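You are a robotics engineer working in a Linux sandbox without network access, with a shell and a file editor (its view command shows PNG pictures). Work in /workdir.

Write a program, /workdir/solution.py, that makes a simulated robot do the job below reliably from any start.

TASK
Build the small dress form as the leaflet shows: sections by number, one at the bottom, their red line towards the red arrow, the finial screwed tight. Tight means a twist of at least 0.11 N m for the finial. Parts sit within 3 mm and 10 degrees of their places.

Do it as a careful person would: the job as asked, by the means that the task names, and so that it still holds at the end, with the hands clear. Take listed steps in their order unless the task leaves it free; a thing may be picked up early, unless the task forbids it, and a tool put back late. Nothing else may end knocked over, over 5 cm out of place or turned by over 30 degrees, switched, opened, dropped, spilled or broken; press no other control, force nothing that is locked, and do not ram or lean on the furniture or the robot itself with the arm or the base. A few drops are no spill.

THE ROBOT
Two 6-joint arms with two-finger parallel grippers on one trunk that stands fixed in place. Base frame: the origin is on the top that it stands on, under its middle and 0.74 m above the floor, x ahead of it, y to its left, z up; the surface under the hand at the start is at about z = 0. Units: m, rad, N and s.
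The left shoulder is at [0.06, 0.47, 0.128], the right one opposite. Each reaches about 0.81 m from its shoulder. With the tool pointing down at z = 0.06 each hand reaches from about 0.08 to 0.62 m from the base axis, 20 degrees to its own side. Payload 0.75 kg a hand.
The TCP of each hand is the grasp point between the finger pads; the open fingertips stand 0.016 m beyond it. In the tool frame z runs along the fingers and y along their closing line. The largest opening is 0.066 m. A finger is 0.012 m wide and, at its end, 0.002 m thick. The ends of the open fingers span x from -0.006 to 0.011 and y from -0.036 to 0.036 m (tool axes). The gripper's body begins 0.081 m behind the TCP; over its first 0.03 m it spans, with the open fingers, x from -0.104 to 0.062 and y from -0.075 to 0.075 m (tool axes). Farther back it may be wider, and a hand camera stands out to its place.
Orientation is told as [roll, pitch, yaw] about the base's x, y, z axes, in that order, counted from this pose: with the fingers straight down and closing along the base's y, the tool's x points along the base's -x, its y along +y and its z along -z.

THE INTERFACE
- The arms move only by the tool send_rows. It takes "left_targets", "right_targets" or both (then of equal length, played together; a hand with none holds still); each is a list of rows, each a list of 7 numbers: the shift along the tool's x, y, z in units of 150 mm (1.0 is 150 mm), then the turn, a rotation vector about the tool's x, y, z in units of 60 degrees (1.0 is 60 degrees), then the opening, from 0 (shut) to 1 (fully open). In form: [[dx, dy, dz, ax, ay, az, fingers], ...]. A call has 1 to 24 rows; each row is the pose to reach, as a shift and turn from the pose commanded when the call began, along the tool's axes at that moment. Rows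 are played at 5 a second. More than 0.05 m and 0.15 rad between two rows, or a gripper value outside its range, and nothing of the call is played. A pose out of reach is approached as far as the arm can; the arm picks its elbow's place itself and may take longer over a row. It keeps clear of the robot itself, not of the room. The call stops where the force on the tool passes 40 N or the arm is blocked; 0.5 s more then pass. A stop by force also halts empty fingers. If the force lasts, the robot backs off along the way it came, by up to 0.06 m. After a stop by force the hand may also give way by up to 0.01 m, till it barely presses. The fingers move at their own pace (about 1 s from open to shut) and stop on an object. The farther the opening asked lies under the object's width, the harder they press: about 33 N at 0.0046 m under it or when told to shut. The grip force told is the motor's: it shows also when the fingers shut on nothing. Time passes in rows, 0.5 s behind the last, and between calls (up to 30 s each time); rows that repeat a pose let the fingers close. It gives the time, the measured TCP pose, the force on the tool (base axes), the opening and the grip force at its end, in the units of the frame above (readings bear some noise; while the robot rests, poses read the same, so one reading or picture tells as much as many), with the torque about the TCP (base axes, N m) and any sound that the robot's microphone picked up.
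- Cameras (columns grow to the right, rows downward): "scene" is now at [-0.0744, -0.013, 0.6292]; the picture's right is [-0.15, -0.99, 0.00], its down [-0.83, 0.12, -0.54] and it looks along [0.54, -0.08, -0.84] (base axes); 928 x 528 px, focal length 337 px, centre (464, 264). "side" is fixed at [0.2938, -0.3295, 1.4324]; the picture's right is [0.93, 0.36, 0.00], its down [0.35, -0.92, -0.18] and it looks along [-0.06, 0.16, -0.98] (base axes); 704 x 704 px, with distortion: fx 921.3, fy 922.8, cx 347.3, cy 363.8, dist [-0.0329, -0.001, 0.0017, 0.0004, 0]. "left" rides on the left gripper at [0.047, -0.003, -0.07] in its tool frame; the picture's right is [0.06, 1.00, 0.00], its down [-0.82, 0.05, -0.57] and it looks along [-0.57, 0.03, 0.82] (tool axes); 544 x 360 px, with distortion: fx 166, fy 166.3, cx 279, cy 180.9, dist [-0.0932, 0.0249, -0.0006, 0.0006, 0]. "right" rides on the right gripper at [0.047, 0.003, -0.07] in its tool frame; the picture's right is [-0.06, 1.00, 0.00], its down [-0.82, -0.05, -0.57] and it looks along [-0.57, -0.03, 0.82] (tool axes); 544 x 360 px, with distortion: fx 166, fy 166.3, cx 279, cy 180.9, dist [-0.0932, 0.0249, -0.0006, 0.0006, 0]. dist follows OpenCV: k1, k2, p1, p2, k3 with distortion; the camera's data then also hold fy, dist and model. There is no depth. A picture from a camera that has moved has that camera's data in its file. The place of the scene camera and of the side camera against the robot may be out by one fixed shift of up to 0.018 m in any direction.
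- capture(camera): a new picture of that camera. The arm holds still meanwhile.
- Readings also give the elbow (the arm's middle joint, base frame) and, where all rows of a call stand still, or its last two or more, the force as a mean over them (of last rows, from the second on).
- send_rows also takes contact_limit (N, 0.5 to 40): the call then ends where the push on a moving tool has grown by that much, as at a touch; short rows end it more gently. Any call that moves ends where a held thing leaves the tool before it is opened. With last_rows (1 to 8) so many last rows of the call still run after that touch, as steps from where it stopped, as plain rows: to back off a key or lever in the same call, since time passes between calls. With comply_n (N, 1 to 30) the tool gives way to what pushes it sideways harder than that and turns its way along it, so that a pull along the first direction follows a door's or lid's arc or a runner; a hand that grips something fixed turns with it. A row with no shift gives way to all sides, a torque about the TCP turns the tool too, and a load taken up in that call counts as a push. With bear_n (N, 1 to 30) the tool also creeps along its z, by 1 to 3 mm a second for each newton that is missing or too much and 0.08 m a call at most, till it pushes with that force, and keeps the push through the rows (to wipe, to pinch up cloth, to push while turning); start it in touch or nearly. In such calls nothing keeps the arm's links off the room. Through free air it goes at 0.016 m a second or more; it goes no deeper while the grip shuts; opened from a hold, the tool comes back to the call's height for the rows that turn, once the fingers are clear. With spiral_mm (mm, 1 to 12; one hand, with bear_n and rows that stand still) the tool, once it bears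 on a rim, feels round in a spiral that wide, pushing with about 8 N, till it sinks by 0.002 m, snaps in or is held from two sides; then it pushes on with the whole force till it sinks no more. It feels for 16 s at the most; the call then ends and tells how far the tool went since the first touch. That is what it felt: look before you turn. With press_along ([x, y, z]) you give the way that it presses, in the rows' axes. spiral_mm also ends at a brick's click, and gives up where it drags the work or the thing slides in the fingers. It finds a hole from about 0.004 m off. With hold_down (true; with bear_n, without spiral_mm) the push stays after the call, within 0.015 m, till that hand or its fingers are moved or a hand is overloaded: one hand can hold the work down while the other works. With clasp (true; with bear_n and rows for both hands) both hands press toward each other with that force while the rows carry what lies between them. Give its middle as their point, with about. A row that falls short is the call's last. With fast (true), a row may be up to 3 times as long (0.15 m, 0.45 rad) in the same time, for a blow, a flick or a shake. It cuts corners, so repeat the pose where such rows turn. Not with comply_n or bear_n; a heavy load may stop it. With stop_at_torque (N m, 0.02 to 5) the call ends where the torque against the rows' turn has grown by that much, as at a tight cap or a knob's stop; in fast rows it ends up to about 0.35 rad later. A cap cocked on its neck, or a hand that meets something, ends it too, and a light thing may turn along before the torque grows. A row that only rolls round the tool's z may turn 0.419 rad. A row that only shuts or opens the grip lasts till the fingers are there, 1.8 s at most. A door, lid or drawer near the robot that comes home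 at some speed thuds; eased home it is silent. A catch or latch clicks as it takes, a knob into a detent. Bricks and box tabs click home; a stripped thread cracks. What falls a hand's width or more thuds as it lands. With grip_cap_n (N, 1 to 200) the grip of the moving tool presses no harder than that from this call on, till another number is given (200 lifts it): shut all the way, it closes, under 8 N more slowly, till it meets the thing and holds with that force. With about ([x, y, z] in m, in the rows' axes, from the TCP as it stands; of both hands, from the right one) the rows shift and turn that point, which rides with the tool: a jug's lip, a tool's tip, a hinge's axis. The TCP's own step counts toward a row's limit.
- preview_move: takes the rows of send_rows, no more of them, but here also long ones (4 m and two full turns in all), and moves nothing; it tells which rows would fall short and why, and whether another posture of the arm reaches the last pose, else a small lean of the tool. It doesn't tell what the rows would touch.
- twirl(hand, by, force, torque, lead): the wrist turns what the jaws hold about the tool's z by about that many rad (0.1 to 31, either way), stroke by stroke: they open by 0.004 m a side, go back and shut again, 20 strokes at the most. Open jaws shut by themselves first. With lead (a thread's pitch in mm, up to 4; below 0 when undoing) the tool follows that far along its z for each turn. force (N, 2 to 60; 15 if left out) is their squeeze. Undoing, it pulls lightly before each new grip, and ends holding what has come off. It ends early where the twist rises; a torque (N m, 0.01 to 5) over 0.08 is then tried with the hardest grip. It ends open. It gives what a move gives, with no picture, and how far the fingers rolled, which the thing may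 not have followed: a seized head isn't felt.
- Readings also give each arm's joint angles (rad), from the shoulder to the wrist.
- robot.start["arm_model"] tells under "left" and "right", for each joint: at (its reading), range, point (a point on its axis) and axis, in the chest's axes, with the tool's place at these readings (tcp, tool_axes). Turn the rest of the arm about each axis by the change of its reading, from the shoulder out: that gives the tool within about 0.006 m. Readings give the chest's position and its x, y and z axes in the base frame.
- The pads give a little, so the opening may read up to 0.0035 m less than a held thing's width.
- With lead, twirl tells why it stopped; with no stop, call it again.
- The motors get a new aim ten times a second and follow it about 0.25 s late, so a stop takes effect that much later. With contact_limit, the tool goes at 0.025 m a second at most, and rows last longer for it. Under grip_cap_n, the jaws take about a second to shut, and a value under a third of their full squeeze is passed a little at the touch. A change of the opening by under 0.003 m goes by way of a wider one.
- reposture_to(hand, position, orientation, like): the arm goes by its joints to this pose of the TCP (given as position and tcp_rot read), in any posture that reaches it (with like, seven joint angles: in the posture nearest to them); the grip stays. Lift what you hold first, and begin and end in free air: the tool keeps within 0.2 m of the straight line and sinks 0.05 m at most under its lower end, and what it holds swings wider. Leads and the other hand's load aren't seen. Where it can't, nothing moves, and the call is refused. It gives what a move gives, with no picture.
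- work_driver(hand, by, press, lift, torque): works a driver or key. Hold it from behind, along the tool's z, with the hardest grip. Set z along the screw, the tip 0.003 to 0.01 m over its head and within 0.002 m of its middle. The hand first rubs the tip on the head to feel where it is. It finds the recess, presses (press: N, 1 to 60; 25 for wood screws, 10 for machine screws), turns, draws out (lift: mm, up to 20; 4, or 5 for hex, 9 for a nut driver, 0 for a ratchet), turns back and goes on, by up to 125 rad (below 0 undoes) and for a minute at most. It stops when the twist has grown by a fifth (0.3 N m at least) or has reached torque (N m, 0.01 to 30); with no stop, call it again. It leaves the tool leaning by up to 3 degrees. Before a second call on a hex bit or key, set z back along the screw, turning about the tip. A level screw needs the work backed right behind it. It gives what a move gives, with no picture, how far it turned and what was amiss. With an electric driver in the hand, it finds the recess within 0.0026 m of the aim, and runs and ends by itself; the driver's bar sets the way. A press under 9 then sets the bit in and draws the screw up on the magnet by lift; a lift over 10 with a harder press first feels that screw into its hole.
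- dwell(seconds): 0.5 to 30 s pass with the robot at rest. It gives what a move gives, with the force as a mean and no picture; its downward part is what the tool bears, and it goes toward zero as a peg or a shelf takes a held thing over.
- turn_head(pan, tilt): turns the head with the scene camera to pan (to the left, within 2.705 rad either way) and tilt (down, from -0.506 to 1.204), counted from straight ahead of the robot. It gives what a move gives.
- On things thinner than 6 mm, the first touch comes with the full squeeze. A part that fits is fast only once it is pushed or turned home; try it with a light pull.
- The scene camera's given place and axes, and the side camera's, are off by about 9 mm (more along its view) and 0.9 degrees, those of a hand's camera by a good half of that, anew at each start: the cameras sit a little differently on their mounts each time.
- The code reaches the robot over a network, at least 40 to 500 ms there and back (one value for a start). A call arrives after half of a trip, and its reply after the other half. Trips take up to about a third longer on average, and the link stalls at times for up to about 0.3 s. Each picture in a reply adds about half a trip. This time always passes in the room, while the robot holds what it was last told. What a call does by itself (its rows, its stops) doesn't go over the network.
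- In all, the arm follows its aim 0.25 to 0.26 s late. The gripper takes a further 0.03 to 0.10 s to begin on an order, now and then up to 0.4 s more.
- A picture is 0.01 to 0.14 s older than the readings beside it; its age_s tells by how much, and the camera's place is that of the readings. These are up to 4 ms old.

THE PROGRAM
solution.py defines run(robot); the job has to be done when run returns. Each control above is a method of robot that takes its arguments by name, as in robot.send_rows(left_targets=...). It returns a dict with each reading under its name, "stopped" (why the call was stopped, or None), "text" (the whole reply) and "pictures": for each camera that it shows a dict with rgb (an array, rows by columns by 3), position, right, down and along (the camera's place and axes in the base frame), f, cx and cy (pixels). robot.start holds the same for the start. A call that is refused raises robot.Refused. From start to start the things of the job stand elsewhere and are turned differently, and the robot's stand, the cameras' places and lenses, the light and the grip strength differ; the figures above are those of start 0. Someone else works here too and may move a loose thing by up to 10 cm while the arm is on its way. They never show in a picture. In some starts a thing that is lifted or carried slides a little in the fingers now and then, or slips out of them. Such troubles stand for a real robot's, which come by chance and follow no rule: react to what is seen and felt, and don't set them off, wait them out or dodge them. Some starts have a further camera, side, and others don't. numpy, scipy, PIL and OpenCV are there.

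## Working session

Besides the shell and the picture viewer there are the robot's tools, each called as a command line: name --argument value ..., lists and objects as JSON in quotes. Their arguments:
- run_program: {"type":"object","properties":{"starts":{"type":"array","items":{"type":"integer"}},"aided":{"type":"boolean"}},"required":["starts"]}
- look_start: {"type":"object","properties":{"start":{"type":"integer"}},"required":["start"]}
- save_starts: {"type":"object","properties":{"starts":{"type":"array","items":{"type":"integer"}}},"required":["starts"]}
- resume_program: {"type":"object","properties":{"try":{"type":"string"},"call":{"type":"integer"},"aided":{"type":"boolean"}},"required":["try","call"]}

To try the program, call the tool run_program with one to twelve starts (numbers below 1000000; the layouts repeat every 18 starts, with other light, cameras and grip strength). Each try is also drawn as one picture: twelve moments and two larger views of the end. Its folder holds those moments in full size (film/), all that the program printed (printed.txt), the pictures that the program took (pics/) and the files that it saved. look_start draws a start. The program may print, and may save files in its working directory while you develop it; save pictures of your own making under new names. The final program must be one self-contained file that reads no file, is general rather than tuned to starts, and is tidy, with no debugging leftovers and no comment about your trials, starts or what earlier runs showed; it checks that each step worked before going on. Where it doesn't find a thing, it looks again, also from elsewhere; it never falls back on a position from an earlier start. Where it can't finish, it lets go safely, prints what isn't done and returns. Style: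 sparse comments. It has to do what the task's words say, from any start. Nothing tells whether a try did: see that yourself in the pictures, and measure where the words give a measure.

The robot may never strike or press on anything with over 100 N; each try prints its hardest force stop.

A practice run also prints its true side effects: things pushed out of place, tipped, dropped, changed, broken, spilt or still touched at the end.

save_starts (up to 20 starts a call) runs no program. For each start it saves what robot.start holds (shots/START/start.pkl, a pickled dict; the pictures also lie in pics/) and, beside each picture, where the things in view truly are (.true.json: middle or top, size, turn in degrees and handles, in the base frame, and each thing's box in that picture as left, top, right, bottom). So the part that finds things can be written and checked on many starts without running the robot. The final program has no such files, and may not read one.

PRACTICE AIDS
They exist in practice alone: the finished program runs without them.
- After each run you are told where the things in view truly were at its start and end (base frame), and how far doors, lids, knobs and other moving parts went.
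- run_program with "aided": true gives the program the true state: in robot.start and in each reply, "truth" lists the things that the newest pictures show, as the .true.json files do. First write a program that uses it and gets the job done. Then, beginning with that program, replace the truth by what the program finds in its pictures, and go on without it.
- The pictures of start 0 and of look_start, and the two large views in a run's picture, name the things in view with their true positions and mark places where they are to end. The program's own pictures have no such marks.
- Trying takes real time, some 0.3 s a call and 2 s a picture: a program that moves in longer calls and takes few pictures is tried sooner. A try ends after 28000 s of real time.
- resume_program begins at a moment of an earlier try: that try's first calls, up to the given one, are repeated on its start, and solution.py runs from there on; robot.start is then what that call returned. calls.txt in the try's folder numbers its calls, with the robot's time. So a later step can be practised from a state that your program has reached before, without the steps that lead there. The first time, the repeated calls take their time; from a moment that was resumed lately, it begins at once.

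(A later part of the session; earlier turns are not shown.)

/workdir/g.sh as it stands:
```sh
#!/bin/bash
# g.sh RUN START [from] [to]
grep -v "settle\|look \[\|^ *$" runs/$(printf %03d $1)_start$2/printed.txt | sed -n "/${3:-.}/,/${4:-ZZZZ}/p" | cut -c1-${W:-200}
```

```bash
cd /workdir && sed -n 250,470p src/job.py; cat lib.py
```

```text
        """The pole's upper end; the pole has some play in the foot."""
        foot, top = raised(self.socket, -SOCKET), self.built[-1]
        low = 0.04 if top is self.pole else self.seat(top).p[2] + top.height / 2 + 0.002 - foot.p[2]
        if low > POLE - 0.02:
            return np.r_[top.pose.p[:2], foot.p[2] + POLE]
        quality, pose = fit_edges([(view, pole_edges(low, POLE - 0.002)) for view in views], foot, [0, 0, 0, 0.02, 0.02, 0])
        T = truth('pole')  #D
        if T: note('tip %.2f' % quality, fmt(pose(Z * POLE) - self.socket.p), 'err', fmt(pose(Z * POLE) - (2 * T.p - [-0.05, 0, 0.02])))  #D
        return pose(Z * POLE)

    def thread(self, arm, part, depth):
        """Sets a part over the pole's tip and lowers it by some depth."""
        over = raised(self.socket, POLE - SOCKET + part.height / 2)
        at = lambda rise: raised(over, rise) @ arm.in_hand.inv
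        self.go(arm, at(0.012 + part.width / 2))
        for x, y in FEELS:
            view = self.check_hold(arm)
            over.p[:2] = self.find_tip(self.pole.views + [view])[:2] + np.array([x, y]) * 0.002
            self.pole.views = []
            arm.line(at(0.014), at(0.006), speed=0.05)
            arm.settle(raised(over, 0.005), 0.0008 if part is self.finial else 0.0013, arm.in_hand)
            arm.line(at(-0.012), speed=0.02, free=False)
            note('probe', fmt(arm.held - over), arm.force, fe(part, arm.held))  #D
            if depth > 0.01 and (arm.held - over)[2] < -0.005:
                arm.line(at(-depth - 0.006), speed=0.03, free=False)
                note('probe', fmt(arm.held - over), arm.force, fe(part, arm.held))  #D
            if (arm.held - over)[2] < -depth:
                return
            arm.line(at(0.012 + part.width / 2), speed=0.05)
        raise Trouble(f'the {part.name} does not go onto the pole')

    def stack(self, arm, part):
        self.thread(arm, part, 0.022 if part.height > 0.02 else 0.005)
        seat = self.seat(part)
        for rise in sorted({max((arm.held - seat)[2] - 0.025, 0.007), 0.007}, reverse=True):
            arm.line(raised(seat, rise) @ arm.in_hand.inv, speed=0.06, free=False)
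            note('low', fmt(arm.held - raised(seat, rise)), arm.force, fe(part, arm.held))  #D
            if (arm.held - seat)[2] > rise + 0.012:
                raise Trouble(f'the {part.name} sticks on the pole')
        arm.settle(raised(seat, 0.005), 0.001, arm.in_hand)
        arm.line(raised(seat, -0.003) @ arm.in_hand.inv, speed=0.02, free=False)
        note('seated', fmt(arm.held - seat), arm.force, fe(part, arm.held))  #D

    def back_off(self, arm):
        arm.line(arm.pose + (0.015 * Z - 0.075 * unit(arm.pose.R[:, 2] * [1, 1, 0])), rest=0)

    def fit(self, part):
        if not part.pose and self.seated(part):
            return
        arm = self.fetch(part)
        if not part.digit:
            self.face(arm, part)
        if part is self.pole:
            self.plant(arm)
        elif part is self.finial:
            self.thread(arm, part, 0.003)
            self.slack_thread = THREAD
        else:
            self.stack(arm, part)
        self.let_go(arm, raised(self.seat(part), THREAD * (part is self.finial)))
        self.back_off(arm)
        if not self.seated(part):
            raise Trouble(f'the {part.name} is not in its place')

    def stance(self):
        """The arm that can swing farthest round the finial, its middle heading, and the swing to each side."""
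        ball, posts = self.finial.pose(self.finial.hold), self.posts([self.pole, self.finial])
        for swing, arm in itertools.product(np.array([50, 40, 30, 20]) * DEG, self.arms[::-1]):
            middle = np.arctan2(*(ball - arm.shoulder)[1::-1])
            hands = [tool(ball, middle + angle, 54 * DEG) @ PAD.inv for angle in np.linspace(-swing, swing, 9)]
            if passable(arm, hands, posts) > 0:
                return arm, middle, swing
        raise Lost('no hand can turn the finial')

    def screw(self, offset, turning):
        """Turns the finial till the wrist has twice felt it tight; then two squeezes centre it.

        The grip is light enough to slip before the foot turns, and the last strokes are short so that it slips little.
        """
        arm, middle, reach = self.stance()
        ball = self.seat(self.finial)(self.finial.hold) + offset + 0.001 * Z
        at = lambda angle: tool(ball + Z * self.slack_thread, middle + angle, 54 * DEG) @ PAD.inv
        drift, felt = np.zeros(3), 0

        def swing(end, drift=0 * Z, **options):
            start = wrap(arm.pose.yaw + np.pi - middle)
            poses = [at(angle) + drift * (start - angle) / (2 * reach)
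                     for angle in np.linspace(start, end, int(abs(end - start) / 0.125) + 2)[1:]]
            arm.follow([arm.joints(arm.reading_for(pose)) for pose in poses], **options)

        def regrip(angle, within):
            arm.grip(0.042)
            swing(angle, rest=1)
            arm.settle(at(angle), within)
            arm.grip(0, grip_cap_n=24)
            if abs(arm.gap - self.finial.width) > 0.005:
                raise Trouble('the fingers have missed the finial')

        self.park(but=arm)
        self.go(arm, raised(at(0), 0.035))
        arm.look()
        arm.line(at(0), speed=0.05)
        for _ in range(turning * (int(self.slack_thread / PITCH * np.pi / reach) + 10)):
            loose = self.slack_thread > PITCH * (reach / np.pi + 0.05)
            span = 2 * reach if loose else 36 * DEG
            regrip(span - reach, 0.0015)
            self.slack_thread = max(self.slack_thread - PITCH * span / (2 * np.pi), 0)
            try:
                swing(-reach, drift, rest=0, free=False, stop_at_torque=TIGHT + 0.01)
                if len(self.idle_twists) > 5 and arm.torque[2] - np.median(self.idle_twists) > TIGHT:
                    felt += 1
                elif loose:
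                    drift, felt = np.clip(drift + 0.5 * (at(-reach).p - arm.pose.p), -0.005, 0.005), 0
                    self.idle_twists.append(arm.torque[2])
            except Stopped:
                if 'torque' not in str(arm.reply['stopped']):
                    raise
                felt += 1
            note('stroke', _, felt, '%.0f' % (wrap(arm.pose.yaw + np.pi - middle) / DEG), fmt((arm.pose @ PAD).p - ball - Z * self.slack_thread), '%.2f' % (arm.torque[2] - np.median(self.idle_twists or 0)), *[ft(n)[6:-8] for n in ('finial', 'pole', 'foot')])  #D
            if felt == 2:
                break
        for angle in 0.8 * reach, -0.8 * reach:
            regrip(angle, 0.0008)
            note('squeeze', fmt((arm.pose @ PAD).p - ball), ft('finial'), ft('pole'))  #D
        arm.grip(OPEN)
        self.back_off(arm)
        return felt == 2 or not turning

    def tighten(self):
        offset, tight = np.zeros(3), False
        for _ in range(5):
            tight = self.screw(offset, not tight)
            if not self.seated(self.finial):
                raise Trouble('the finial has come off')
            miss = self.finial.pose.p - self.seat(self.finial).p
            if miss[2] > 0.0027:
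                tight, self.slack_thread = False, miss[2] - 0.002
            if tight and norm(miss[:2]) < 0.0018:
                return
            offset -= 0.6 * miss * [1, 1, 0]
        raise Lost('the finial is not tight and upright')

    def free_hand(self, arm):
        """Lays what a hand holds on the board; a part that is well down the pole is left to slide home."""
        at_pole = norm((arm.pose.p - self.socket.p)[:2]) < 0.03
        top = self.socket.p[2] + (POLE - SOCKET) * bool(self.built)
        depth = at_pole * (top - arm.held(-Z * arm.load.height / 2)[2]) if arm.load else 0
        if arm.holding and depth < 0.02:
            arm.line(raised(arm.pose, max(depth + 0.03, 0.01)), speed=0.06)
            with contextlib.suppress(Trouble):
                self.measure_hold(arm)
            spot = self.resting_spot(arm, arm.load, arm.in_hand.inv)
            if not spot:
                raise Lost(f'there is no room to lay the {arm.load.name} down')
            return self.set_down(arm, spot)
        if arm.load or arm.opening < 1:
            arm.grip(OPEN)
        if at_pole or arm.load is self.pole:
            self.back_off(arm)
        if arm.pose.p[2] < 0.1:
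            arm.line(raised(arm.pose, 0.05))
        arm.load = None

    def recover(self):
        """Frees the hands and looks how much of the form stands."""
        for arm in self.arms if self.socket else []:
            self.free_hand(arm)
        self.park()
        while self.built and not self.seated(self.built[-1]):
            print(f'The {self.parts[len(self.built)].name} is no longer seen in its place.')

    def advance(self):
        """Takes the next step; tells whether it was the last."""
        if len(self.built) < len(self.parts):
            checkpoint(self, self.parts[len(self.built)].name)  #D
            self.fit(self.parts[len(self.built)])
            return False
        checkpoint(self, 'tighten')  #D
        self.tighten()
        return True

    def persist(self, step):
        """Tries a step till it works, tidying up after each failure."""
        for attempt in range(6):
            try:
                if attempt:
                    self.recover()
                return step()
            except Lost:
                raise
            except Trouble as trouble:
                print(f'Trying again: {trouble}.')
                note('TROUBLE', ft(TN[self.parts[min(len(self.built), 10)].name]))  #D
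        raise Lost('it went wrong too often')


def run(robot):
    robot = Spy(robot)  #D
    job = Job(robot)
    if CP: job = restore(robot, CP); job.begin = lambda: 0  #D
    try:
        job.persist(job.begin)
        if not any(job.persist(job.advance) for _ in range(2 * len(job.parts))):
            raise Lost('the parts do not stay in their places')
        print('The dress form is built and its finial is tight.')
    except (Trouble, robot.Refused) as trouble:
        for _ in range(3):
            with contextlib.suppress(Trouble, robot.Refused):
                job.recover()
                break
        missing = [f'fitting the {part.name}' for part in job.parts if part not in job.built]
        print(f'Stopped because {trouble}. Not done: {", ".join(missing + ["tightening the finial"])}.')
    note('END', *[p.name[:2] + fe(p, job.seat(p), -1) for p in job.parts], ft('foot'))  #D
import pickle,glob,json,os,sys
for _f in os.environ.get('SRC','base dbg arm kit see plan bench job').split(): exec(compile(open(f'/workdir/src/{_f}.py').read(),f'/workdir/src/{_f}.py','exec'))
np.set_printoptions(precision=2,suppress=True,linewidth=200)
class Fake:
    def __init__(s,n=0): s.start=pickle.load(open(f'/workdir/shots/{n}/start.pkl','rb'))
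def load(run,start='*'): return pickle.load(open(glob.glob(f'/workdir/runs/{int(run):03d}_start{start}/log.pkl')[0],'rb'))
def view_of(d):
    v=View(dict(rgb=cv2.imdecode(d['png'],1),right=X,down=Y,along=Z,position=Z,f=d['focal'][0],fy=d['focal'][1],cx=d['centre'][0]+.5,cy=d['centre'][1]+.5,dist=d['dist']),d['gains'])
    v.pose=Pose(*d['pose']); v.d=d; v.name=d['name']; TRUTH.clear(); TRUTH.update(d['truth'])
    if 'hidden' in d: v.hidden=cv2.imdecode(d['hidden'],0)>0
    return v
def save(n,a):
    a=np.clip(a,0,255).astype(np.uint8); cv2.imwrite('/workdir/v/'+n+'.png',np.ascontiguousarray(a[...,::-1]) if a.ndim==3 else a)
def tile(ims,cols):
    ims=[a if a.ndim==3 else np.dstack([a]*3) for a in ims]
    H=max(a.shape[0] for a in ims);W=max(a.shape[1] for a in ims)
    ims=[np.pad(a,((0,H-a.shape[0]),(0,W-a.shape[1]),(0,0))) for a in ims]
    while len(ims)%cols: ims.append(ims[0]*0)
    return np.vstack([np.hstack(ims[i:i+cols]) for i in range(0,len(ims),cols)])
def plane(v,P,ext,res,ticks=0.01):
    a,b=np.meshgrid(np.arange(ext[0],ext[1],res),np.arange(ext[3],ext[2],-res))
    uv=v.project(P(np.stack([a,b,a*0],-1))).astype(np.float32)
    im=np.clip(cv2.remap(v.rgb,uv[...,0],uv[...,1],cv2.INTER_CUBIC),0,255)
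    if ticks:
        m=(np.abs(wrap(a,ticks))<res*.99)&(np.abs(wrap(b,ticks))<res*.99); im[m]=[0,255,255]
        im[(np.abs(a)<res*2)&(np.abs(b)<res*2)]=[255,0,0]
    return im
def crop(v,p,r,size=380,gamma=1,pts=None):
    u=v.project(np.array(p,float)); k=size/(2*r)
    im=cv2.warpAffine(v.rgb,np.array([[k,0,size/2-k*u[0]],[0,k,size/2-k*u[1]]]),(size,size),flags=cv2.INTER_CUBIC)
    im=(np.clip(im,0,255)/255)**gamma*255
    if pts is not None:
        for q in (v.project(pts)-u)*k+size/2:
            if np.abs(q).max()<5000: cv2.circle(im,(int(round(q[0])),int(round(q[1]))),1,(255,0,255),-1)
    return np.ascontiguousarray(im[::-1,::-1]) if v.name!='scene' else im
def job_at(run,start,call):
    cp=load(run,start)['cp'][call]; f=Fake(0); f.start=dict(f.start,**cp['start']); j=restore(f,cp); TRUTH.update(cp['truth']); return j
```

```bash
cd /workdir && W=190 ./g.sh 23 25 | tail -60 | head -70; ls runs/023_start25 runs/023_start25/film | head -40
```

```text
 500  1000s v174 inspect section 5 0.36 0.31 <2.9 0.2 -11.1 y-3 t0/23> own <2.3 1.0 -10.4 y-3 t0/23>
 502  1004s v175 survey section 7 0.55 <-0.1 0.1 0.0 y-1 t0/0>
 502  1004s v175 strays 37 ['section 5']
 504  1007s v176 strays 307 ['section 5']
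 506  1010s v177 survey section 5 0.31 <6.4 -5.4 -12.1 y-4 t0/23>
 506  1010s v177 strays 40 ['section 5']
 516  1027s v182 strays 96 ['section 5']
 527  1047s v187 survey section 5 0.50 <3.2 -0.1 -11.7 y-3 t0/23>
 528  1047s v187 plan section 5 [-54.3 -267.0 20.3] yaw -76.7 tilt 0.3 right lean 30 drag [-19.7 -287.0 20.3] yaw -76.7 tilt 0.3
 531  1057s v188 inspect section 5 0.30 0.14 <3.3 -0.0 -11.8 y-2 t0/23> own <5.3 0.5 -11.9 y-2 t0/23>
 533  1062s v189 strays 36 ['section 5']
 535  1064s v190 strays 307 ['section 5']
 537  1068s v191 strays 39 ['section 5']
 547  1084s v196 strays 92 ['section 5']
 559  1104s v202 strays 66 ['section 5']
 560  1107s v202 RESULT 5 13 200 the section 5 is not to be found
 561  1107s v203 strays 37 ['section 5']
 563  1110s v204 strays 306 ['section 5']
 565  1113s v205 survey section 5 0.31 <6.9 -5.0 -12.1 y-6 t0/23>
 565  1113s v205 strays 41 ['section 5']
 575  1130s v210 strays 90 ['section 5']
 586  1150s v215 survey section 5 0.50 <3.4 0.0 -11.8 y-3 t0/23>
 587  1150s v215 plan section 5 [-54.1 -266.9 20.2] yaw -76.9 tilt 0.4 right lean 30 drag [-19.5 -286.9 20.2] yaw -76.9 tilt 0.4
 590  1160s v216 inspect section 5 0.30 0.13 <2.9 -0.2 -11.8 y-0 t0/23> own <5.1 0.5 -11.8 y0 t0/23>
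 592  1165s v217 strays 34 ['section 5']
 594  1168s v218 strays 305 ['section 5']
 596  1171s v219 strays 39 ['section 5']
 606  1188s v224 strays 96 ['section 5']
 617  1209s v229 survey section 5 0.50 <3.5 0.2 -11.8 y-3 t0/23>
 618  1209s v229 plan section 5 [-54.0 -266.8 20.2] yaw -77.3 tilt 0.4 right lean 30 drag [-19.4 -286.8 20.2] yaw -77.3 tilt 0.4
 621  1219s v230 inspect section 5 0.30 0.13 <3.3 0.2 -11.9 y-2 t0/23> own <4.7 0.3 -12.0 y0 t0/23>
 623  1224s v231 strays 35 ['section 5']
 625  1227s v232 strays 309 ['section 5']
 627  1230s v233 strays 38 ['section 5']
 637  1248s v238 strays 90 ['section 5']
 649  1267s v244 strays 60 ['section 5']
 650  1271s v244 RESULT 5 18.5 200 the section 5 is not to be found
 651  1271s v245 strays 33 ['section 5']
 653  1274s v246 strays 305 ['section 5']
 655  1277s v247 survey section 5 0.30 <6.7 -5.2 -12.1 y-5 t0/23>
 655  1277s v247 strays 38 ['section 5']
 665  1294s v252 strays 97 ['section 5']
 676  1314s v257 survey section 5 0.50 <3.5 0.1 -11.7 y-4 t0/23>
 677  1314s v257 plan section 5 [-54.0 -266.9 20.3] yaw -77.9 tilt 0.4 right lean 30 drag [-19.3 -286.9 20.3] yaw -77.9 tilt 0.4
 680  1325s v258 inspect section 5 0.30 0.13 <3.2 -0.2 -11.7 y-1 t0/23> own <4.9 0.6 -11.9 y-1 t0/23>
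 682  1330s v259 strays 31 ['section 5']
 684  1332s v260 strays 302 ['section 5']
 686  1336s v261 survey section 5 0.30 <6.8 -5.2 -12.1 y-6 t0/23>
 686  1336s v261 strays 38 ['section 5']
 696  1353s v266 strays 95 ['section 5']
 707  1373s v271 survey section 5 0.49 <3.6 0.3 -11.7 y-4 t0/23>
 708  1373s v271 plan section 5 [-53.9 -266.7 20.3] yaw -77.8 tilt 0.5 right lean 30 drag [-19.3 -286.7 20.3] yaw -77.8 tilt 0.5
 711  1383s v272 inspect section 5 0.30 0.21 <3.3 -0.0 -11.9 y-2 t0/23> own <6.8 -4.9 -11.7 y-5 t0/23>
 713  1388s v273 strays 33 ['section 5']
 715  1391s v274 strays 306 ['section 5']
 717  1394s v275 strays 39 ['section 5']
 727  1411s v280 strays 95 ['section 5']
 739  1430s v286 strays 64 ['section 5']
 740  1434s v286 RESULT 5 18.5 16 the section 5 is not to be found
.
runs/023_start25:
calls.txt
film
film.png
log.pkl
pics
printed.txt
solution.py

runs/023_start25/film:
00_0s.png
01_454s.png
02_703s.png
03_797s.png
04_1004s.png
05_1104s.png
06_1168s.png
07_1248s.png
08_1330s.png
09_1353s.png
10_1394s.png
11_1434s.png
```

```bash
cd /workdir && W=190 ./g.sh 23 25 | grep -v strays | sed -n '60,130p'
```

```text
 173   381s v39 in hand 0.48 [0.5 -2.4 5.1 | -21.6 -3.0 1.8] err <0.6 0.0 0.4 y2 t22/24> gap 53.4
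 175   390s v39 set down [0.9 1.0 6.2 | 2.0 1.0 -0.9] <1.6 -1.6 -1.5 y6 t5/24>
 178   393s v39 plan section 5 [-60.0 -270.0 24.3] yaw -68.7 tilt 7.6 right lean 0 pick [-90.0 -240.0 20.0] yaw -70.1 tilt 0.0
 180   398s v40 inspect section 5 0.52 0.53 <3.5 -0.8 -11.7 y-3 t0/23> own <3.6 -0.9 -11.3 y-3 t0/23>
 181   398s v40 plan section 5 [-55.0 -267.8 20.3] yaw -76.6 tilt 0.1 right lean 42 pick None
 183   403s v41 inspect section 5 0.38 0.33 <3.5 -0.8 -10.7 y-2 t0/23> own <2.5 -0.4 -9.6 y1 t0/23>
 185   408s v42 survey section 7 0.55 <-0.3 0.2 0.0 y-1 t0/0>
 189   414s v44 survey section 5 0.30 <7.4 -5.3 -12.1 y-5 t0/23>
 210   451s v54 survey section 5 0.48 <4.5 0.5 -11.7 y-4 t0/23>
 211   451s v54 plan section 5 [-54.0 -266.5 20.3] yaw -77.7 tilt 0.4 right lean 30 drag [-34.0 -301.2 20.3] yaw -77.7 tilt 0.4
 214   462s v55 inspect section 5 0.30 0.15 <4.7 0.3 -11.6 y-4 t0/23> own <5.7 -0.4 -11.5 y-4 t0/23>
 243   514s v69 RESULT 5 18.5 200 the section 5 is not to be found
 248   520s v72 survey section 5 0.31 <7.6 -5.3 -12.1 y-5 t0/23>
 269   557s v82 survey section 5 0.51 <4.4 0.3 -11.8 y-4 t0/23>
 270   557s v82 plan section 5 [-54.1 -266.7 20.2] yaw -77.6 tilt 0.4 right lean 30 drag [-34.1 -301.3 20.2] yaw -77.6 tilt 0.4
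 273   568s v83 inspect section 5 0.30 0.16 <4.2 0.0 -11.7 y-3 t0/23> own <4.1 4.2 -11.9 y-5 t0/23>
 279   580s v86 survey section 5 0.30 <7.9 -5.1 -12.1 y-6 t0/23>
 300   616s v96 survey section 5 0.51 <4.4 0.3 -11.7 y-4 t0/23>
 301   616s v96 plan section 5 [-54.1 -266.7 20.3] yaw -77.8 tilt 0.4 right lean 30 drag [-34.1 -301.4 20.3] yaw -77.8 tilt 0.4
 304   628s v97 inspect section 5 0.31 0.22 <4.7 0.0 -11.5 y-4 t0/23> own <6.3 -6.8 -11.3 y-5 t1/23>
 333   679s v111 RESULT 5 18.5 16 the section 5 is not to be found
 334   679s v111 plan section 7 [-78.8 -225.7 20.0] yaw -86.8 tilt 0.1 right lean 42 pick None
 336   684s v112 inspect section 7 0.34 0.16 <-0.3 0.4 0.2 y-1 t0/0> own <-0.5 4.3 0.4 y-6 t0/0>
 338   687s v113 survey section 7 0.55 <-0.2 0.2 0.0 y-1 t0/0>
 339   687s v113 plan section 7 [-78.7 -225.7 20.0] yaw -86.6 tilt 0.0 right lean 42 pick None
 341   693s v114 inspect section 7 0.35 0.17 <-0.3 0.6 0.3 y-2 t0/0> own <-0.1 2.8 0.6 y-5 t0/0>
 360   727s v123 survey section 5 0.35 <-0.2 4.5 -12.1 y2 t0/23>
 368   741s v127 survey section 5 0.50 <4.2 0.6 -11.7 y-3 t0/23>
 370   746s v128 RESULT 7 13 200 the section 7 is not to be found
 371   746s v129 survey section 7 0.55 <-0.2 0.2 -0.0 y-0 t0/0>
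 372   746s v129 plan section 7 [-78.7 -225.7 20.0] yaw -86.3 tilt 0.1 right lean 30 drag [-113.4 -205.7 20.0] yaw -86.3 tilt 0.1
 374   754s v130 inspect section 7 0.41 0.28 <-0.3 0.3 0.3 y-0 t0/0> own <0.0 0.2 0.5 y-0 t0/0>
 376   760s v131 survey section 7 0.55 <-0.1 0.2 -0.0 y-0 t0/0>
 377   760s v131 plan section 7 [-78.6 -225.8 20.0] yaw -86.5 tilt 0.1 right lean 30 drag [-113.2 -205.8 20.0] yaw -86.5 tilt 0.1
 379   768s v132 inspect section 7 0.41 0.27 <-0.3 0.4 0.3 y-0 t0/0> own <-0.5 0.6 0.3 y-1 t0/0>
 408   820s v146 RESULT 7 10.5 200 the section 7 is not to be found
 409   820s v147 survey section 7 0.55 <-0.1 0.1 0.1 y-0 t0/0>
 410   820s v147 plan section 7 [-78.6 -225.8 20.1] yaw -86.4 tilt 0.1 right lean 30 drag [-113.3 -205.8 20.1] yaw -86.4 tilt 0.1
 412   828s v148 inspect section 7 0.41 0.27 <-0.2 0.4 0.2 y0 t0/0> own <-0.1 0.4 0.3 y1 t1/0>
 414   834s v149 survey section 7 0.55 <-0.1 0.2 -0.0 y-1 t0/0>
 415   834s v149 plan section 7 [-78.6 -225.8 20.0] yaw -86.7 tilt 0.1 right lean 30 drag [-113.3 -205.8 20.0] yaw -86.7 tilt 0.1
 417   842s v150 inspect section 7 0.41 0.27 <-0.3 0.3 0.2 y-0 t0/0> own <-0.1 0.1 0.5 y-0 t1/0>
 446   895s v164 RESULT 7 10.5 16 the section 7 is not to be found
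 447   895s v164 plan section 1 [30.0 -240.0 20.0] yaw -90.0 tilt 0.0 right lean 42 pick None
 449   899s v165 inspect section 1 0.68 0.68 <0.4 0.3 -0.4 y1 t0/0> own <0.4 0.3 -0.5 y1 t0/0>
 452   905s v165 gripped 54.6 [0.4 1.1 0.6] <0.5 0.3 -0.4 y1 t0/0>
 456   919s v165 RESULT 1 13 200 54.6 54.6<0.2 -0.3 0.5 y-1 t1/0> 54.6<-0.6 1.0 -0.1 y-1 t1/1> 54.6<-0.1 0.9 1.1 y-0 t1/1>
 459   921s v167 in hand 0.57 [0.4 0.5 0.6 | -0.1 0.4 -0.7] err <0.2 0.2 -0.5 y0 t1/1> gap 54.6
 461   928s v167 set down [0.8 1.8 0.3 | 0.5 0.2 -0.2] <-0.5 1.4 0.3 y0 t1/0>
 464   931s v167 plan section 1 [-30.0 -150.0 20.0] yaw -70.7 tilt 0.0 right lean 42 pick None
 466   933s v168 inspect section 1 0.68 0.68 <-0.3 0.5 -0.4 y0 t0/0> own <-0.3 0.6 -0.5 y0 t1/0>
 469   939s v168 gripped 54.9 [0.0 1.0 -0.1] <0.6 0.8 -0.4 y0 t1/0>
 473   952s v168 RESULT 1 17.5 200 54.9 54.9<0.2 0.3 -0.1 y0 t1/0> 54.3<-0.3 -0.8 3.5 y-0 t1/3> 53.4<-0.8 -2.2 6.2 y1 t0/3>
 476   954s v170 in hand 0.52 [0.7 -2.8 5.6 | 1.8 -1.9 0.4] err <0.7 0.4 -1.0 y-0 t3/3> gap 53.4
 478   962s v170 set down [1.4 1.2 0.5 | 0.4 0.4 -0.1] <0.2 1.9 0.5 y0 t1/1>
 481   964s v170 plan section 1 [-30.0 -150.0 20.0] yaw -69.6 tilt 0.0 right lean 42 pick None
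 483   966s v171 inspect section 1 0.68 0.68 <0.5 0.5 -0.3 y0 t0/0> own <0.5 0.6 -0.4 y0 t1/0>
 486   972s v171 gripped 55.2 [-0.9 0.3 -0.2] <-0.2 0.6 -0.3 y0 t1/0>
 490   986s v171 RESULT 1 17.5 16 55.2 55.2<0.0 0.5 0.7 y-0 t1/0> 55.2<-1.0 0.8 0.6 y0 t1/1> 55.2<-1.2 0.2 0.7 y0 t0/1>
 493   987s v173 in hand 0.56 [0.3 0.2 0.5 | -0.1 0.2 0.2] err <0.3 -0.5 -0.0 y0 t0/1> gap 55.2
 495   995s v173 set down [-0.0 -0.8 0.6 | 0.6 0.4 -0.6] <-0.3 1.8 0.6 y-0 t1/0>
 498   997s v173 plan section 5 [-54.3 -266.4 20.3] yaw -77.5 tilt 0.4 right lean 42 pick None
 500  1000s v174 inspect section 5 0.36 0.31 <2.9 0.2 -11.1 y-3 t0/23> own <2.3 1.0 -10.4 y-3 t0/23>
 502  1004s v175 survey section 7 0.55 <-0.1 0.1 0.0 y-1 t0/0>
 506  1010s v177 survey section 5 0.31 <6.4 -5.4 -12.1 y-4 t0/23>
 527  1047s v187 survey section 5 0.50 <3.2 -0.1 -11.7 y-3 t0/23>
 528  1047s v187 plan section 5 [-54.3 -267.0 20.3] yaw -76.7 tilt 0.3 right lean 30 drag [-19.7 -287.0 20.3] yaw -76.7 tilt 0.3
 531  1057s v188 inspect section 5 0.30 0.14 <3.3 -0.0 -11.8 y-2 t0/23> own <5.3 0.5 -11.9 y-2 t0/23>
 560  1107s v202 RESULT 5 13 200 the section 5 is not to be found
 565  1113s v205 survey section 5 0.31 <6.9 -5.0 -12.1 y-6 t0/23>
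 586  1150s v215 survey section 5 0.50 <3.4 0.0 -11.8 y-3 t0/23>
```

View /workdir/runs/023_start25/film/03_797s.png

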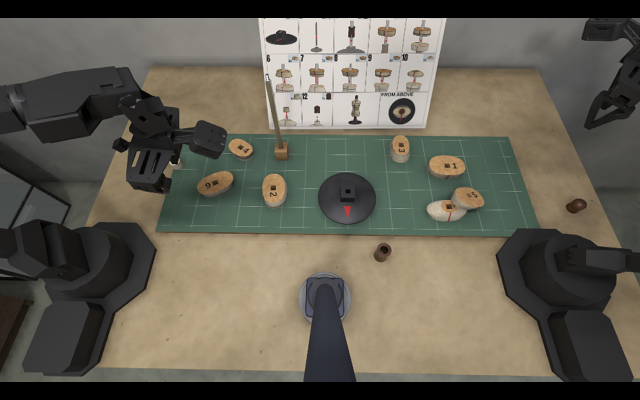

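```bash
cd /workdir && W=190 ./g.sh 23 25 | sed -n '10,64p'; W=170 ./g.sh 23 6 | grep -B8 -A4 "does not come"
```

```text
   5     8s v4 survey neck piece 0.66 <0.3 0.3 -0.1 t0/0>
   5     8s v4 survey spacer 0.59 <-0.2 0.4 -0.0 t0/0>
  34    90s v16 plan section 7 [-40.6 -213.0 20.0] yaw -133.9 tilt 0.1 right lean 0 pick [-60.0 -150.0 20.0] yaw -90.1 tilt 0.0
  36    94s v17 inspect section 7 0.61 0.61 <-0.0 0.5 0.1 y-0 t0/0> own <-0.0 0.5 0.3 y-1 t0/0>
  39   100s v17 gripped 47.4 [1.5 -0.8 -1.8] <0.5 -0.0 0.1 y-0 t0/0>
  42   107s v17 set down [-0.7 0.5 -0.3 | 0.1 -0.1 0.2] <0.8 0.5 -0.3 y0 t0/0>
  45   110s v17 plan section 7 [-60.0 -150.0 20.0] yaw -90.1 tilt 0.0 right lean 42 pick None
  47   114s v18 inspect section 7 0.61 0.61 <0.6 0.0 0.2 y-1 t0/0> own <0.6 0.0 0.2 y-1 t1/0>
  51   122s v18 gripped 46.5 [0.4 -0.9 0.6] <0.7 0.1 0.2 y-1 t1/0>
  55   136s v18 RESULT 7 13 200 46.5 46.5<-0.5 0.6 0.1 y1 t1/0> 46.5<-2.8 0.2 -0.0 y2 t1/1> 46.5<-1.6 -0.3 -0.4 y1 t0/0>
  58   138s v20 in hand 0.48 [-0.4 0.7 -0.1 | -0.2 0.2 0.7] err <1.1 0.9 -0.4 y-0 t0/1> gap 46.5
  60   145s v20 set down [2.4 1.7 0.0 | 0.4 0.0 -0.4] <-0.1 1.7 0.0 y-1 t0/0>
  63   148s v20 plan section 7 [-60.0 -150.0 20.0] yaw -89.3 tilt 0.0 right lean 42 pick None
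  65   150s v21 inspect section 7 0.59 0.60 <0.3 0.3 0.1 y-1 t0/0> own <0.3 0.3 0.1 y-1 t1/0>
  68   156s v21 gripped 48.3 [0.4 -0.7 0.3] <0.6 0.2 0.1 y-1 t0/0>
  72   169s v21 RESULT 7 10.5 200 48.3 48.3<-0.8 0.7 -0.2 y1 t0/0> 48.3<-1.9 0.7 -0.2 y1 t0/1> 48.3<-1.1 0.0 -0.4 y2 t0/0>
  75   171s v23 in hand 0.49 [-0.1 0.4 0.1 | -0.0 -0.0 0.5] err <0.5 0.3 -0.4 y-0 t0/0> gap 48.3
  77   178s v23 set down [1.6 1.2 0.3 | 0.4 -0.0 0.1] <0.1 1.2 0.3 y-0 t0/0>
  80   181s v23 plan section 7 [-60.0 -150.0 20.0] yaw -89.5 tilt 0.0 right lean 42 pick None
  82   183s v24 inspect section 7 0.60 0.60 <0.3 0.3 0.0 y-1 t0/0> own <0.3 0.3 0.0 y-1 t1/0>
  86   192s v24 gripped 49.2 [-0.8 -1.4 0.3] <-0.1 0.2 0.0 y-0 t0/0>
  90   205s v24 RESULT 7 10.5 16 49.2 49.2<-0.8 -0.2 -0.3 y1 t0/0> 49.2<-1.5 -0.1 0.5 y1 t0/1> 49.2<-0.8 0.3 0.7 y1 t0/1>
  93   207s v26 in hand 0.51 [0.2 0.3 0.4 | -0.0 -0.0 0.2] err <1.1 0.4 -0.4 y-1 t0/1> gap 49.2
  95   214s v26 set down [1.6 1.5 0.3 | 0.6 -0.1 -0.4] <0.1 1.5 0.3 y-0 t1/0>
  98   218s v26 plan section 1 [97.1 -350.8 20.0] yaw 4.9 tilt 0.1 right lean 0 pick [0.0 -210.0 20.0] yaw -110.1 tilt 0.0
 100   223s v27 inspect section 1 0.63 0.70 <0.0 0.0 -0.1 y0 t0/0> own <0.1 0.1 -0.3 y0 t0/0>
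 103   230s v27 gripped 54.0 [-1.0 1.6 -0.0] <0.2 0.4 -0.1 y-0 t0/0>
 106   239s v27 set down [-0.9 0.4 0.2 | -0.1 -0.0 0.6] <-0.1 0.7 0.2 y-0 t0/0>
 109   242s v27 plan section 1 [0.0 -210.0 20.0] yaw -110.1 tilt 0.0 right lean 42 pick None
 112   251s v28 inspect section 1 0.67 0.68 <0.6 0.5 -0.5 y-1 t0/0> own <0.6 0.6 -0.5 y-1 t0/0>
 115   257s v28 gripped 54.3 [0.5 0.1 -0.3] <0.7 0.4 -0.5 y0 t0/0>
 119   271s v28 RESULT 1 13 200 54.3 54.3<0.2 -0.0 0.2 y1 t0/0> 54.3<-0.5 0.5 0.0 y0 t1/1> 54.3<-1.2 -0.0 0.9 y1 t0/0>
 122   272s v30 in hand 0.57 [0.4 0.1 0.6 | 0.2 0.2 0.4] err <0.4 0.1 -0.5 y-0 t0/0> gap 54.3
 124   280s v30 set down [-0.5 -0.2 -0.2 | 0.4 -0.0 -0.1] <0.4 0.9 -0.2 y-1 t0/0>
 127   283s v30 plan section 1 [30.0 -240.0 20.0] yaw -89.6 tilt 0.0 right lean 42 pick None
 129   285s v31 inspect section 1 0.68 0.68 <0.2 0.6 -0.4 y-1 t0/0> own <0.2 0.7 -0.5 y-1 t1/0>
 132   291s v31 gripped 55.2 [1.0 0.3 0.5] <0.6 0.6 -0.4 y-0 t1/0>
 136   305s v31 RESULT 1 17.5 200 55.2 55.2<0.4 -0.7 0.6 y1 t1/0> 55.2<-1.5 -0.2 -0.0 y1 t1/2> 55.2<-0.9 -0.3 0.1 y1 t1/1>
 139   307s v33 in hand 0.54 [0.4 0.1 0.0 | -0.2 -0.0 0.2] err <0.9 0.7 -0.5 y-0 t1/1> gap 55.2
 141   315s v33 set down [-1.1 0.9 -0.5 | 0.5 0.2 0.2] <0.8 0.9 -0.5 y-1 t1/0>
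 144   318s v33 plan section 1 [30.0 -240.0 20.0] yaw -89.8 tilt 0.0 right lean 42 pick None
 146   320s v34 inspect section 1 0.67 0.68 <0.1 0.6 -0.4 y1 t0/0> own <0.1 0.6 -0.6 y0 t0/0>
 149   326s v34 gripped 55.2 [0.4 0.1 -1.2] <0.2 0.6 -0.4 y1 t1/0>
 153   340s v34 RESULT 1 17.5 16 55.2 55.2<-0.4 -0.8 0.4 y-1 t0/0> 54.0<-0.8 -1.8 3.4 y0 t0/3> 54.0<-0.3 -1.6 2.9 y-1 t1/2>
 156   342s v36 in hand 0.52 [1.1 -1.2 3.2 | 1.5 -1.9 0.0] err <0.4 0.6 -0.6 y-0 t2/2> gap 54.0
 158   350s v36 set down [1.3 -0.4 -0.5 | 0.7 -0.1 -0.9] <1.2 0.5 -0.5 y0 t1/0>
 161   352s v36 plan section 5 [-114.7 -315.9 20.1] yaw 11.5 tilt 0.1 right lean 42 pick None
 163   358s v37 inspect section 5 0.66 0.69 <0.1 -0.1 0.3 y-0 t0/0> own <0.1 -0.0 0.0 y0 t0/0>
 166   364s v37 gripped 54.0 [-1.0 0.1 -1.0] <0.1 1.0 0.3 y-0 t0/0>
 170   379s v37 RESULT 5 13 200 54.0 54.0<2.6 0.5 1.2 y0 t0/23> 54.0<-1.1 -3.3 0.9 y0 t1/24> 53.4<-0.5 -2.6 4.5 y-1 t0/24>
 173   381s v39 in hand 0.48 [0.5 -2.4 5.1 | -21.6 -3.0 1.8] err <0.6 0.0 0.4 y2 t22/24> gap 53.4
 175   390s v39 set down [0.9 1.0 6.2 | 2.0 1.0 -0.9] <1.6 -1.6 -1.5 y6 t5/24>
 178   393s v39 plan section 5 [-60.0 -270.0 24.3] yaw -68.7 tilt 7.6 right lean 0 pick [-90.0 -240.0 20.0] yaw -70.1 tilt 0.0
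 180   398s v40 inspect section 5 0.52 0.53 <3.5 -0.8 -11.7 y-3 t0/23> own <3.6 -0.9 -11.3 y-3 t0/23>
 181   398s v40 plan section 5 [-55.0 -267.8 20.3] yaw -76.6 tilt 0.1 right lean 42 pick None
 211   452s v45 gripped 46.4 [-1.0 -0.2 1.7] <0.8 -0.0 0.2 y-2 t1/0>
 215   465s v45 RESULT 7 13 200 46.4 46.4<-0.7 0.4 0.4 y2 t1/0> 43.0<-4.7 -0.3 -4.5 y2 t1/11> 42.8<-4.2 0.0 -4.0 y2 t0/10>
 218   467s v47 in hand 0.29 [0.6 1.1 -10.7 | -21.0 -1.6 -0.5] err <4.5 0.9 -6.3 y-3 t21/10> gap 42.8
 220   474s v47 set down [-0.6 0.3 -2.4 | 0.4 0.4 -0.1] <3.0 4.1 -5.3 y-3 t7/14>
 223   476s v47 plan section 7 [-60.0 -150.0 25.1] yaw -70.9 tilt 7.0 right lean 0 pick [-90.0 -120.0 20.0] yaw -89.9 tilt 0.0
 225   482s v48 inspect section 7 0.54 0.55 <0.6 0.4 0.1 y0 t0/0> own <0.6 0.4 0.3 y0 t0/0>
 229   490s v48 gripped 47.9 [1.9 -0.2 -0.3] <0.5 0.4 0.1 y0 t0/0>
 232   496s v48 set down [0.8 3.4 8.0 | 1.0 -0.1 1.1] <3.3 -0.6 4.0 y0 t1/9>
 232   496s v48 RESULT 7 10.5 200 the section 7 does not come down on the board
 235   498s v50 in hand 0.23 [-1.9 -0.4 -3.9 | 3.1 -0.5 1.5] err <1.3 -1.7 0.6 y2 t4/9> gap 44.5
 237   506s v50 set down [-0.1 0.4 3.3 | 0.4 -0.4 0.3] <1.4 -0.6 0.3 y2 t1/9>
 241   512s v50 plan section 7 [60.0 -330.0 20.0] yaw -88.5 tilt 0.0 right lean 42 pick None
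 243   515s v51 inspect section 7 0.54 0.54 <-0.2 0.5 -0.1 y-1 t0/0> own <-0.1 0.6 -0.0 y-1 t1/0>
```

```bash
cd /workdir && grep -H "Trying again\|heard\|Stopped because" runs/01[89]*/printed.txt runs/02[0-2]*/printed.txt | cut -c6-190 | sed 's/printed.txt//' | uniq -c | head -70; grep -c "survey" runs/022*/printed.txt
```

```text
      1 018_start1/:Trying again: the section 1 could not be gripped.
      1 018_start8/:Trying again: the right arm stopped short (out of reach).
      1 019_start1/:Trying again: the right arm stopped short (stopped in row 5 (right hand): the held thing left the tool; the commanded pose is now the measured one).
      1 019_start6/:Trying again: the section 4 has slipped.
      1 019_start7/:Trying again: the section 5 has slipped.
      1 019_start7/:Trying again: the section 5 does not come down on the board.
      1 019_start8/:Trying again: the right arm stopped short (stopped in row 5 (right hand): the held thing left the tool; the commanded pose is now the measured one).
      6 021_start10/:Trying again: the spacer could not be gripped.
      1 021_start10/:Stopped because it went wrong too often. Not done: fitting the spacer, fitting the section 1, fitting the section 2, fitting the section 3, fitting the section 4
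      1 021_start13/:Trying again: the section 7 has slipped in the fingers.
      1 021_start15/:Trying again: the section 7 sticks on the pole.
      1 021_start15/: 333   690s v78    >> send_rows {} heard: thud
      1 021_start15/: 337   699s v78    >> send_rows {} heard: thud
      1 021_start15/:Trying again: the finial is not in its place.
      1 021_start15/: 386   805s v87    >> send_rows {} heard: thud
      1 021_start15/:Trying again: the finial is not in its place.
      1 021_start15/:Stopped because the finial is not to be found. Not done: fitting the neck piece, fitting the finial, tightening the finial.
      1 021_start3/:Trying again: a move was refused (row 1 steps farther than a row can; nothing moved).
      1 021_start5/:Stopped because the spacer is not to be found. Not done: fitting the spacer, fitting the section 1, fitting the section 2, fitting the section 3, fitting the sect
      1 021_start6/:Trying again: the section 1 has slipped in the fingers.
      2 021_start6/:Trying again: a move was refused (row 1 steps farther than a row can; nothing moved).
      1 021_start6/:Trying again: the fingers have missed the finial.
      2 022_start19/:Trying again: the section 7 has slipped in the fingers.
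      1 022_start25/:Trying again: the section 1 has slipped in the fingers.
      1 022_start25/:Trying again: the section 5 has slipped in the fingers.
      1 022_start34/:Trying again: the section 1 has slipped in the fingers.
      1 022_start35/:Trying again: the right arm stopped short (out of reach).
      1 022_start6/:Trying again: the right arm stopped short (stopped in row 23 (right hand): the held thing left the tool; the commanded pose is now the measured one).
      1 022_start6/:Trying again: the section 7 has slipped in the fingers.
runs/022_start10/printed.txt:10
runs/022_start15/printed.txt:10
runs/022_start19/printed.txt:10
runs/022_start25/printed.txt:10
runs/022_start26/printed.txt:11
runs/022_start30/printed.txt:10
runs/022_start31/printed.txt:10
runs/022_start32/printed.txt:10
runs/022_start34/printed.txt:12
runs/022_start35/printed.txt:10
runs/022_start5/printed.txt:10
runs/022_start6/printed.txt:12
```

```bash
cd /workdir && for s in 6 10 5 15 34 35 19 25 26 30 31 32; do echo "== $s"; grep "survey\|inspect" runs/022_start$s/printed.txt | awk '$1>30' | awk '/survey/ || ($0 ~ /inspect/ && $0 ~ / 0\.[0-3][0-9] /)' | cut -c1-130 | head -6; done
```

```text
== 6
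 282   595s v58 survey section 6 0.62 <-0.4 -0.2 0.0 y-0 t0/0>
 321   671s v66 survey section 7 0.62 <0.5 -0.5 -0.0 y-0 t0/0>
== 10
== 5
== 15
== 34
 198   468s v53 survey neck piece 0.54 <0.0 1.5 -0.5 t90/27>
 227   535s v58 survey neck piece 0.54 <0.3 1.3 -0.5 t90/27>
== 35
== 19
== 25
== 26
 123   282s v33 inspect section 2 0.38 0.07 <-53.0 57.6 0.1 y2 t0/0> own <-53.4 57.6 0.1 y1 t0/0>
 125   286s v34 survey section 2 0.69 <-0.5 0.0 0.0 y-1 t0/0>
== 30
== 31
== 32
```

```bash
cd /workdir && grep -H RESULT runs/023*/printed.txt | grep -v "not to be found" | sed 's/runs.023_start//; s/.printed.txt.*RESULT//' | sort -k2,2n -k3,3n -k4,4n | awk '{printf "%s s%s h%s c%s first %s last", $1,$2,$3,$4,$5; for(i=16;i<=NF;i++) printf " %s",$i; print ""}'
```

```text
19 s1 h13 c200 first 54.1 last 54.1<-0.5 -0.5 0.1 y-1 t1/0>
19 s1 h13 c200 first 54.6 last 54.3<0.3 0.7 0.5 y0 t0/1>
25 s1 h13 c200 first 54.3 last 54.3<-1.2 -0.0 0.9 y1 t0/0>
25 s1 h13 c200 first 54.6 last 54.6<-0.1 0.9 1.1 y-0 t1/1>
34 s1 h13 c200 first 54.1 last 54.1<-0.9 -0.5 0.1 y-1 t0/0>
34 s1 h13 c200 first 54.1 last 54.1<-0.6 -1.7 -0.1 y-0 t0/0>
6 s1 h13 c200 first 54.0 last 54.0<-0.1 0.2 0.6 y-1 t0/0>
6 s1 h13 c200 first 54.2 last 54.2<-0.5 -0.5 -0.3 y0 t0/0>
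19 s1 h17.5 c16 first 55.1 last 55.1<0.3 -0.2 1.1 y-1 t0/0>
19 s1 h17.5 c16 first 55.1 last 55.1<-0.2 -0.5 0.8 y-1 t1/0>
25 s1 h17.5 c16 first 55.2 last 54.0<-0.3 -1.6 2.9 y-1 t1/2>
25 s1 h17.5 c16 first 55.2 last 55.2<-1.2 0.2 0.7 y0 t0/1>
34 s1 h17.5 c16 first 55.0 last 55.0<-0.6 -0.6 0.3 y-0 t0/0>
34 s1 h17.5 c16 first 55.0 last 55.0<-1.1 -1.1 0.0 y0 t0/0>
6 s1 h17.5 c16 first 55.3 last 54.2<-0.3 -2.1 4.5 y-0 t0/4>
6 s1 h17.5 c16 first 55.4 last 55.4<-0.9 0.2 0.7 y0 t1/1>
19 s1 h17.5 c200 first 54.9 last 54.9<0.1 -0.9 1.7 y0 t0/1>
19 s1 h17.5 c200 first 54.9 last 54.1<0.4 -1.8 3.7 y-0 t0/3>
25 s1 h17.5 c200 first 54.9 last 53.4<-0.8 -2.2 6.2 y1 t0/3>
25 s1 h17.5 c200 first 55.2 last 55.2<-0.9 -0.3 0.1 y1 t1/1>
34 s1 h17.5 c200 first 54.7 last 54.7<-0.9 -1.0 0.4 y-0 t0/0>
34 s1 h17.5 c200 first 54.9 last 54.9<-1.3 -0.5 -0.2 y-1 t0/1>
6 s1 h17.5 c200 first 54.7 last 54.0<-0.5 -1.5 3.4 y-0 t0/2>
6 s1 h17.5 c200 first 54.9 last 54.9<-0.8 0.2 0.3 y0 t0/0>
19 s5 h13 c200 first 53.8 last 53.8<-0.7 0.3 0.5 y0 t0/0>
19 s5 h13 c200 first 54.1 last 54.1<-0.3 -0.2 0.6 y-0 t0/0>
25 s5 h13 c200 first 54.0 last 53.4<-0.5 -2.6 4.5 y-1 t0/24>
34 s5 h13 c200 first 53.8 last 53.8<-0.7 -0.2 0.3 y1 t0/0>
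34 s5 h13 c200 first 53.8 last 52.5<-0.8 -1.2 2.8 y1 t0/3>
6 s5 h13 c200 first 53.6 last 53.6<-0.6 0.3 0.2 y-0 t0/0>
6 s5 h13 c200 first 53.8 last 53.5<-0.7 -1.2 1.8 y-2 t0/3>
19 s5 h18.5 c16 first 55.6 last 55.6<0.0 0.0 0.5 y0 t0/1>
19 s5 h18.5 c16 first 55.9 last 55.9<-0.4 1.1 -0.2 y-0 t0/1>
34 s5 h18.5 c16 first 55.7 last 55.7<-0.8 -0.6 0.6 y-1 t1/1>
34 s5 h18.5 c16 first 55.7 last 55.7<-1.1 -0.0 0.2 y1 t0/0>
6 s5 h18.5 c16 first 55.6 last 52.7<-1.2 -3.4 7.3 y1 t0/8>
6 s5 h18.5 c16 first 55.6 last 55.6<-1.0 -0.2 0.6 y0 t0/1>
19 s5 h18.5 c200 first 55.4 last 55.4<-0.2 0.5 0.6 y-0 t0/1>
19 s5 h18.5 c200 first 55.4 last 55.4<0.1 -0.2 0.6 y-1 t0/0>
34 s5 h18.5 c200 first 55.4 last 55.4<-0.8 -0.5 0.2 y1 t0/0>
34 s5 h18.5 c200 first 55.4 last 55.4<-0.7 -0.4 0.1 y1 t0/0>
6 s5 h18.5 c200 first 55.1 last 55.1<-0.6 0.6 0.1 y0 t0/0>
6 s5 h18.5 c200 first 55.4 last 55.4<-1.0 0.4 -0.3 y0 t0/0>
19 s7 h10.5 c16 first 48.9 last 48.9<-0.3 0.1 -0.0 y1 t0/0>
19 s7 h10.5 c16 first 49.4 last 49.4<-0.4 0.4 0.9 y1 t0/0>
25 s7 h10.5 c16 first 49.2 last 49.2<-0.8 0.3 0.7 y1 t0/1>
34 s7 h10.5 c16 first 49.4 last 49.4<-0.6 -1.3 0.1 y1 t0/1>
34 s7 h10.5 c16 first 49.6 last 49.4<-1.2 -0.1 0.2 y1 t0/0>
6 s7 h10.5 c16 first 49.3 last 49.3<-1.3 -1.0 -0.6 y1 t0/1>
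6 s7 h10.5 c16 first 49.7 last 49.5<-0.2 -0.3 -0.2 y1 t0/0>
19 s7 h10.5 c200 first 48.6 last 48.6<0.0 -0.2 0.8 y-0 t1/1>
19 s7 h10.5 c200 first 48.9 last 48.9<-0.5 0.0 0.0 y2 t0/0>
25 s7 h10.5 c200 first 48.3 last 48.3<-1.1 0.0 -0.4 y2 t0/0>
34 s7 h10.5 c200 first 47.7 last 44.3<-3.3 -1.3 -3.9 y2 t0/9>
34 s7 h10.5 c200 first 47.7 last 47.5<-1.2 0.0 0.0 y1 t0/0>
6 s7 h10.5 c200 first 49.1 last 49.0<-1.1 0.4 -0.2 y2 t0/0>
6 s7 h10.5 c200 first the last
19 s7 h13 c200 first 47.6 last 47.3<-1.1 -0.4 0.7 y2 t0/1>
19 s7 h13 c200 first the last the held thing left the tool; the commanded pose is now the measured one)
25 s7 h13 c200 first 46.5 last 46.5<-1.6 -0.3 -0.4 y1 t0/0>
34 s7 h13 c200 first 46.7 last 43.5<-3.5 -0.8 -4.4 y2 t0/9>
34 s7 h13 c200 first 47.4 last 47.2<-0.9 -0.7 -0.7 y1 t1/0>
6 s7 h13 c200 first 46.4 last 42.8<-4.2 0.0 -4.0 y2 t0/10>
6 s7 h13 c200 first 48.1 last 44.3<-4.6 -0.3 -4.1 y2 t1/11>
```

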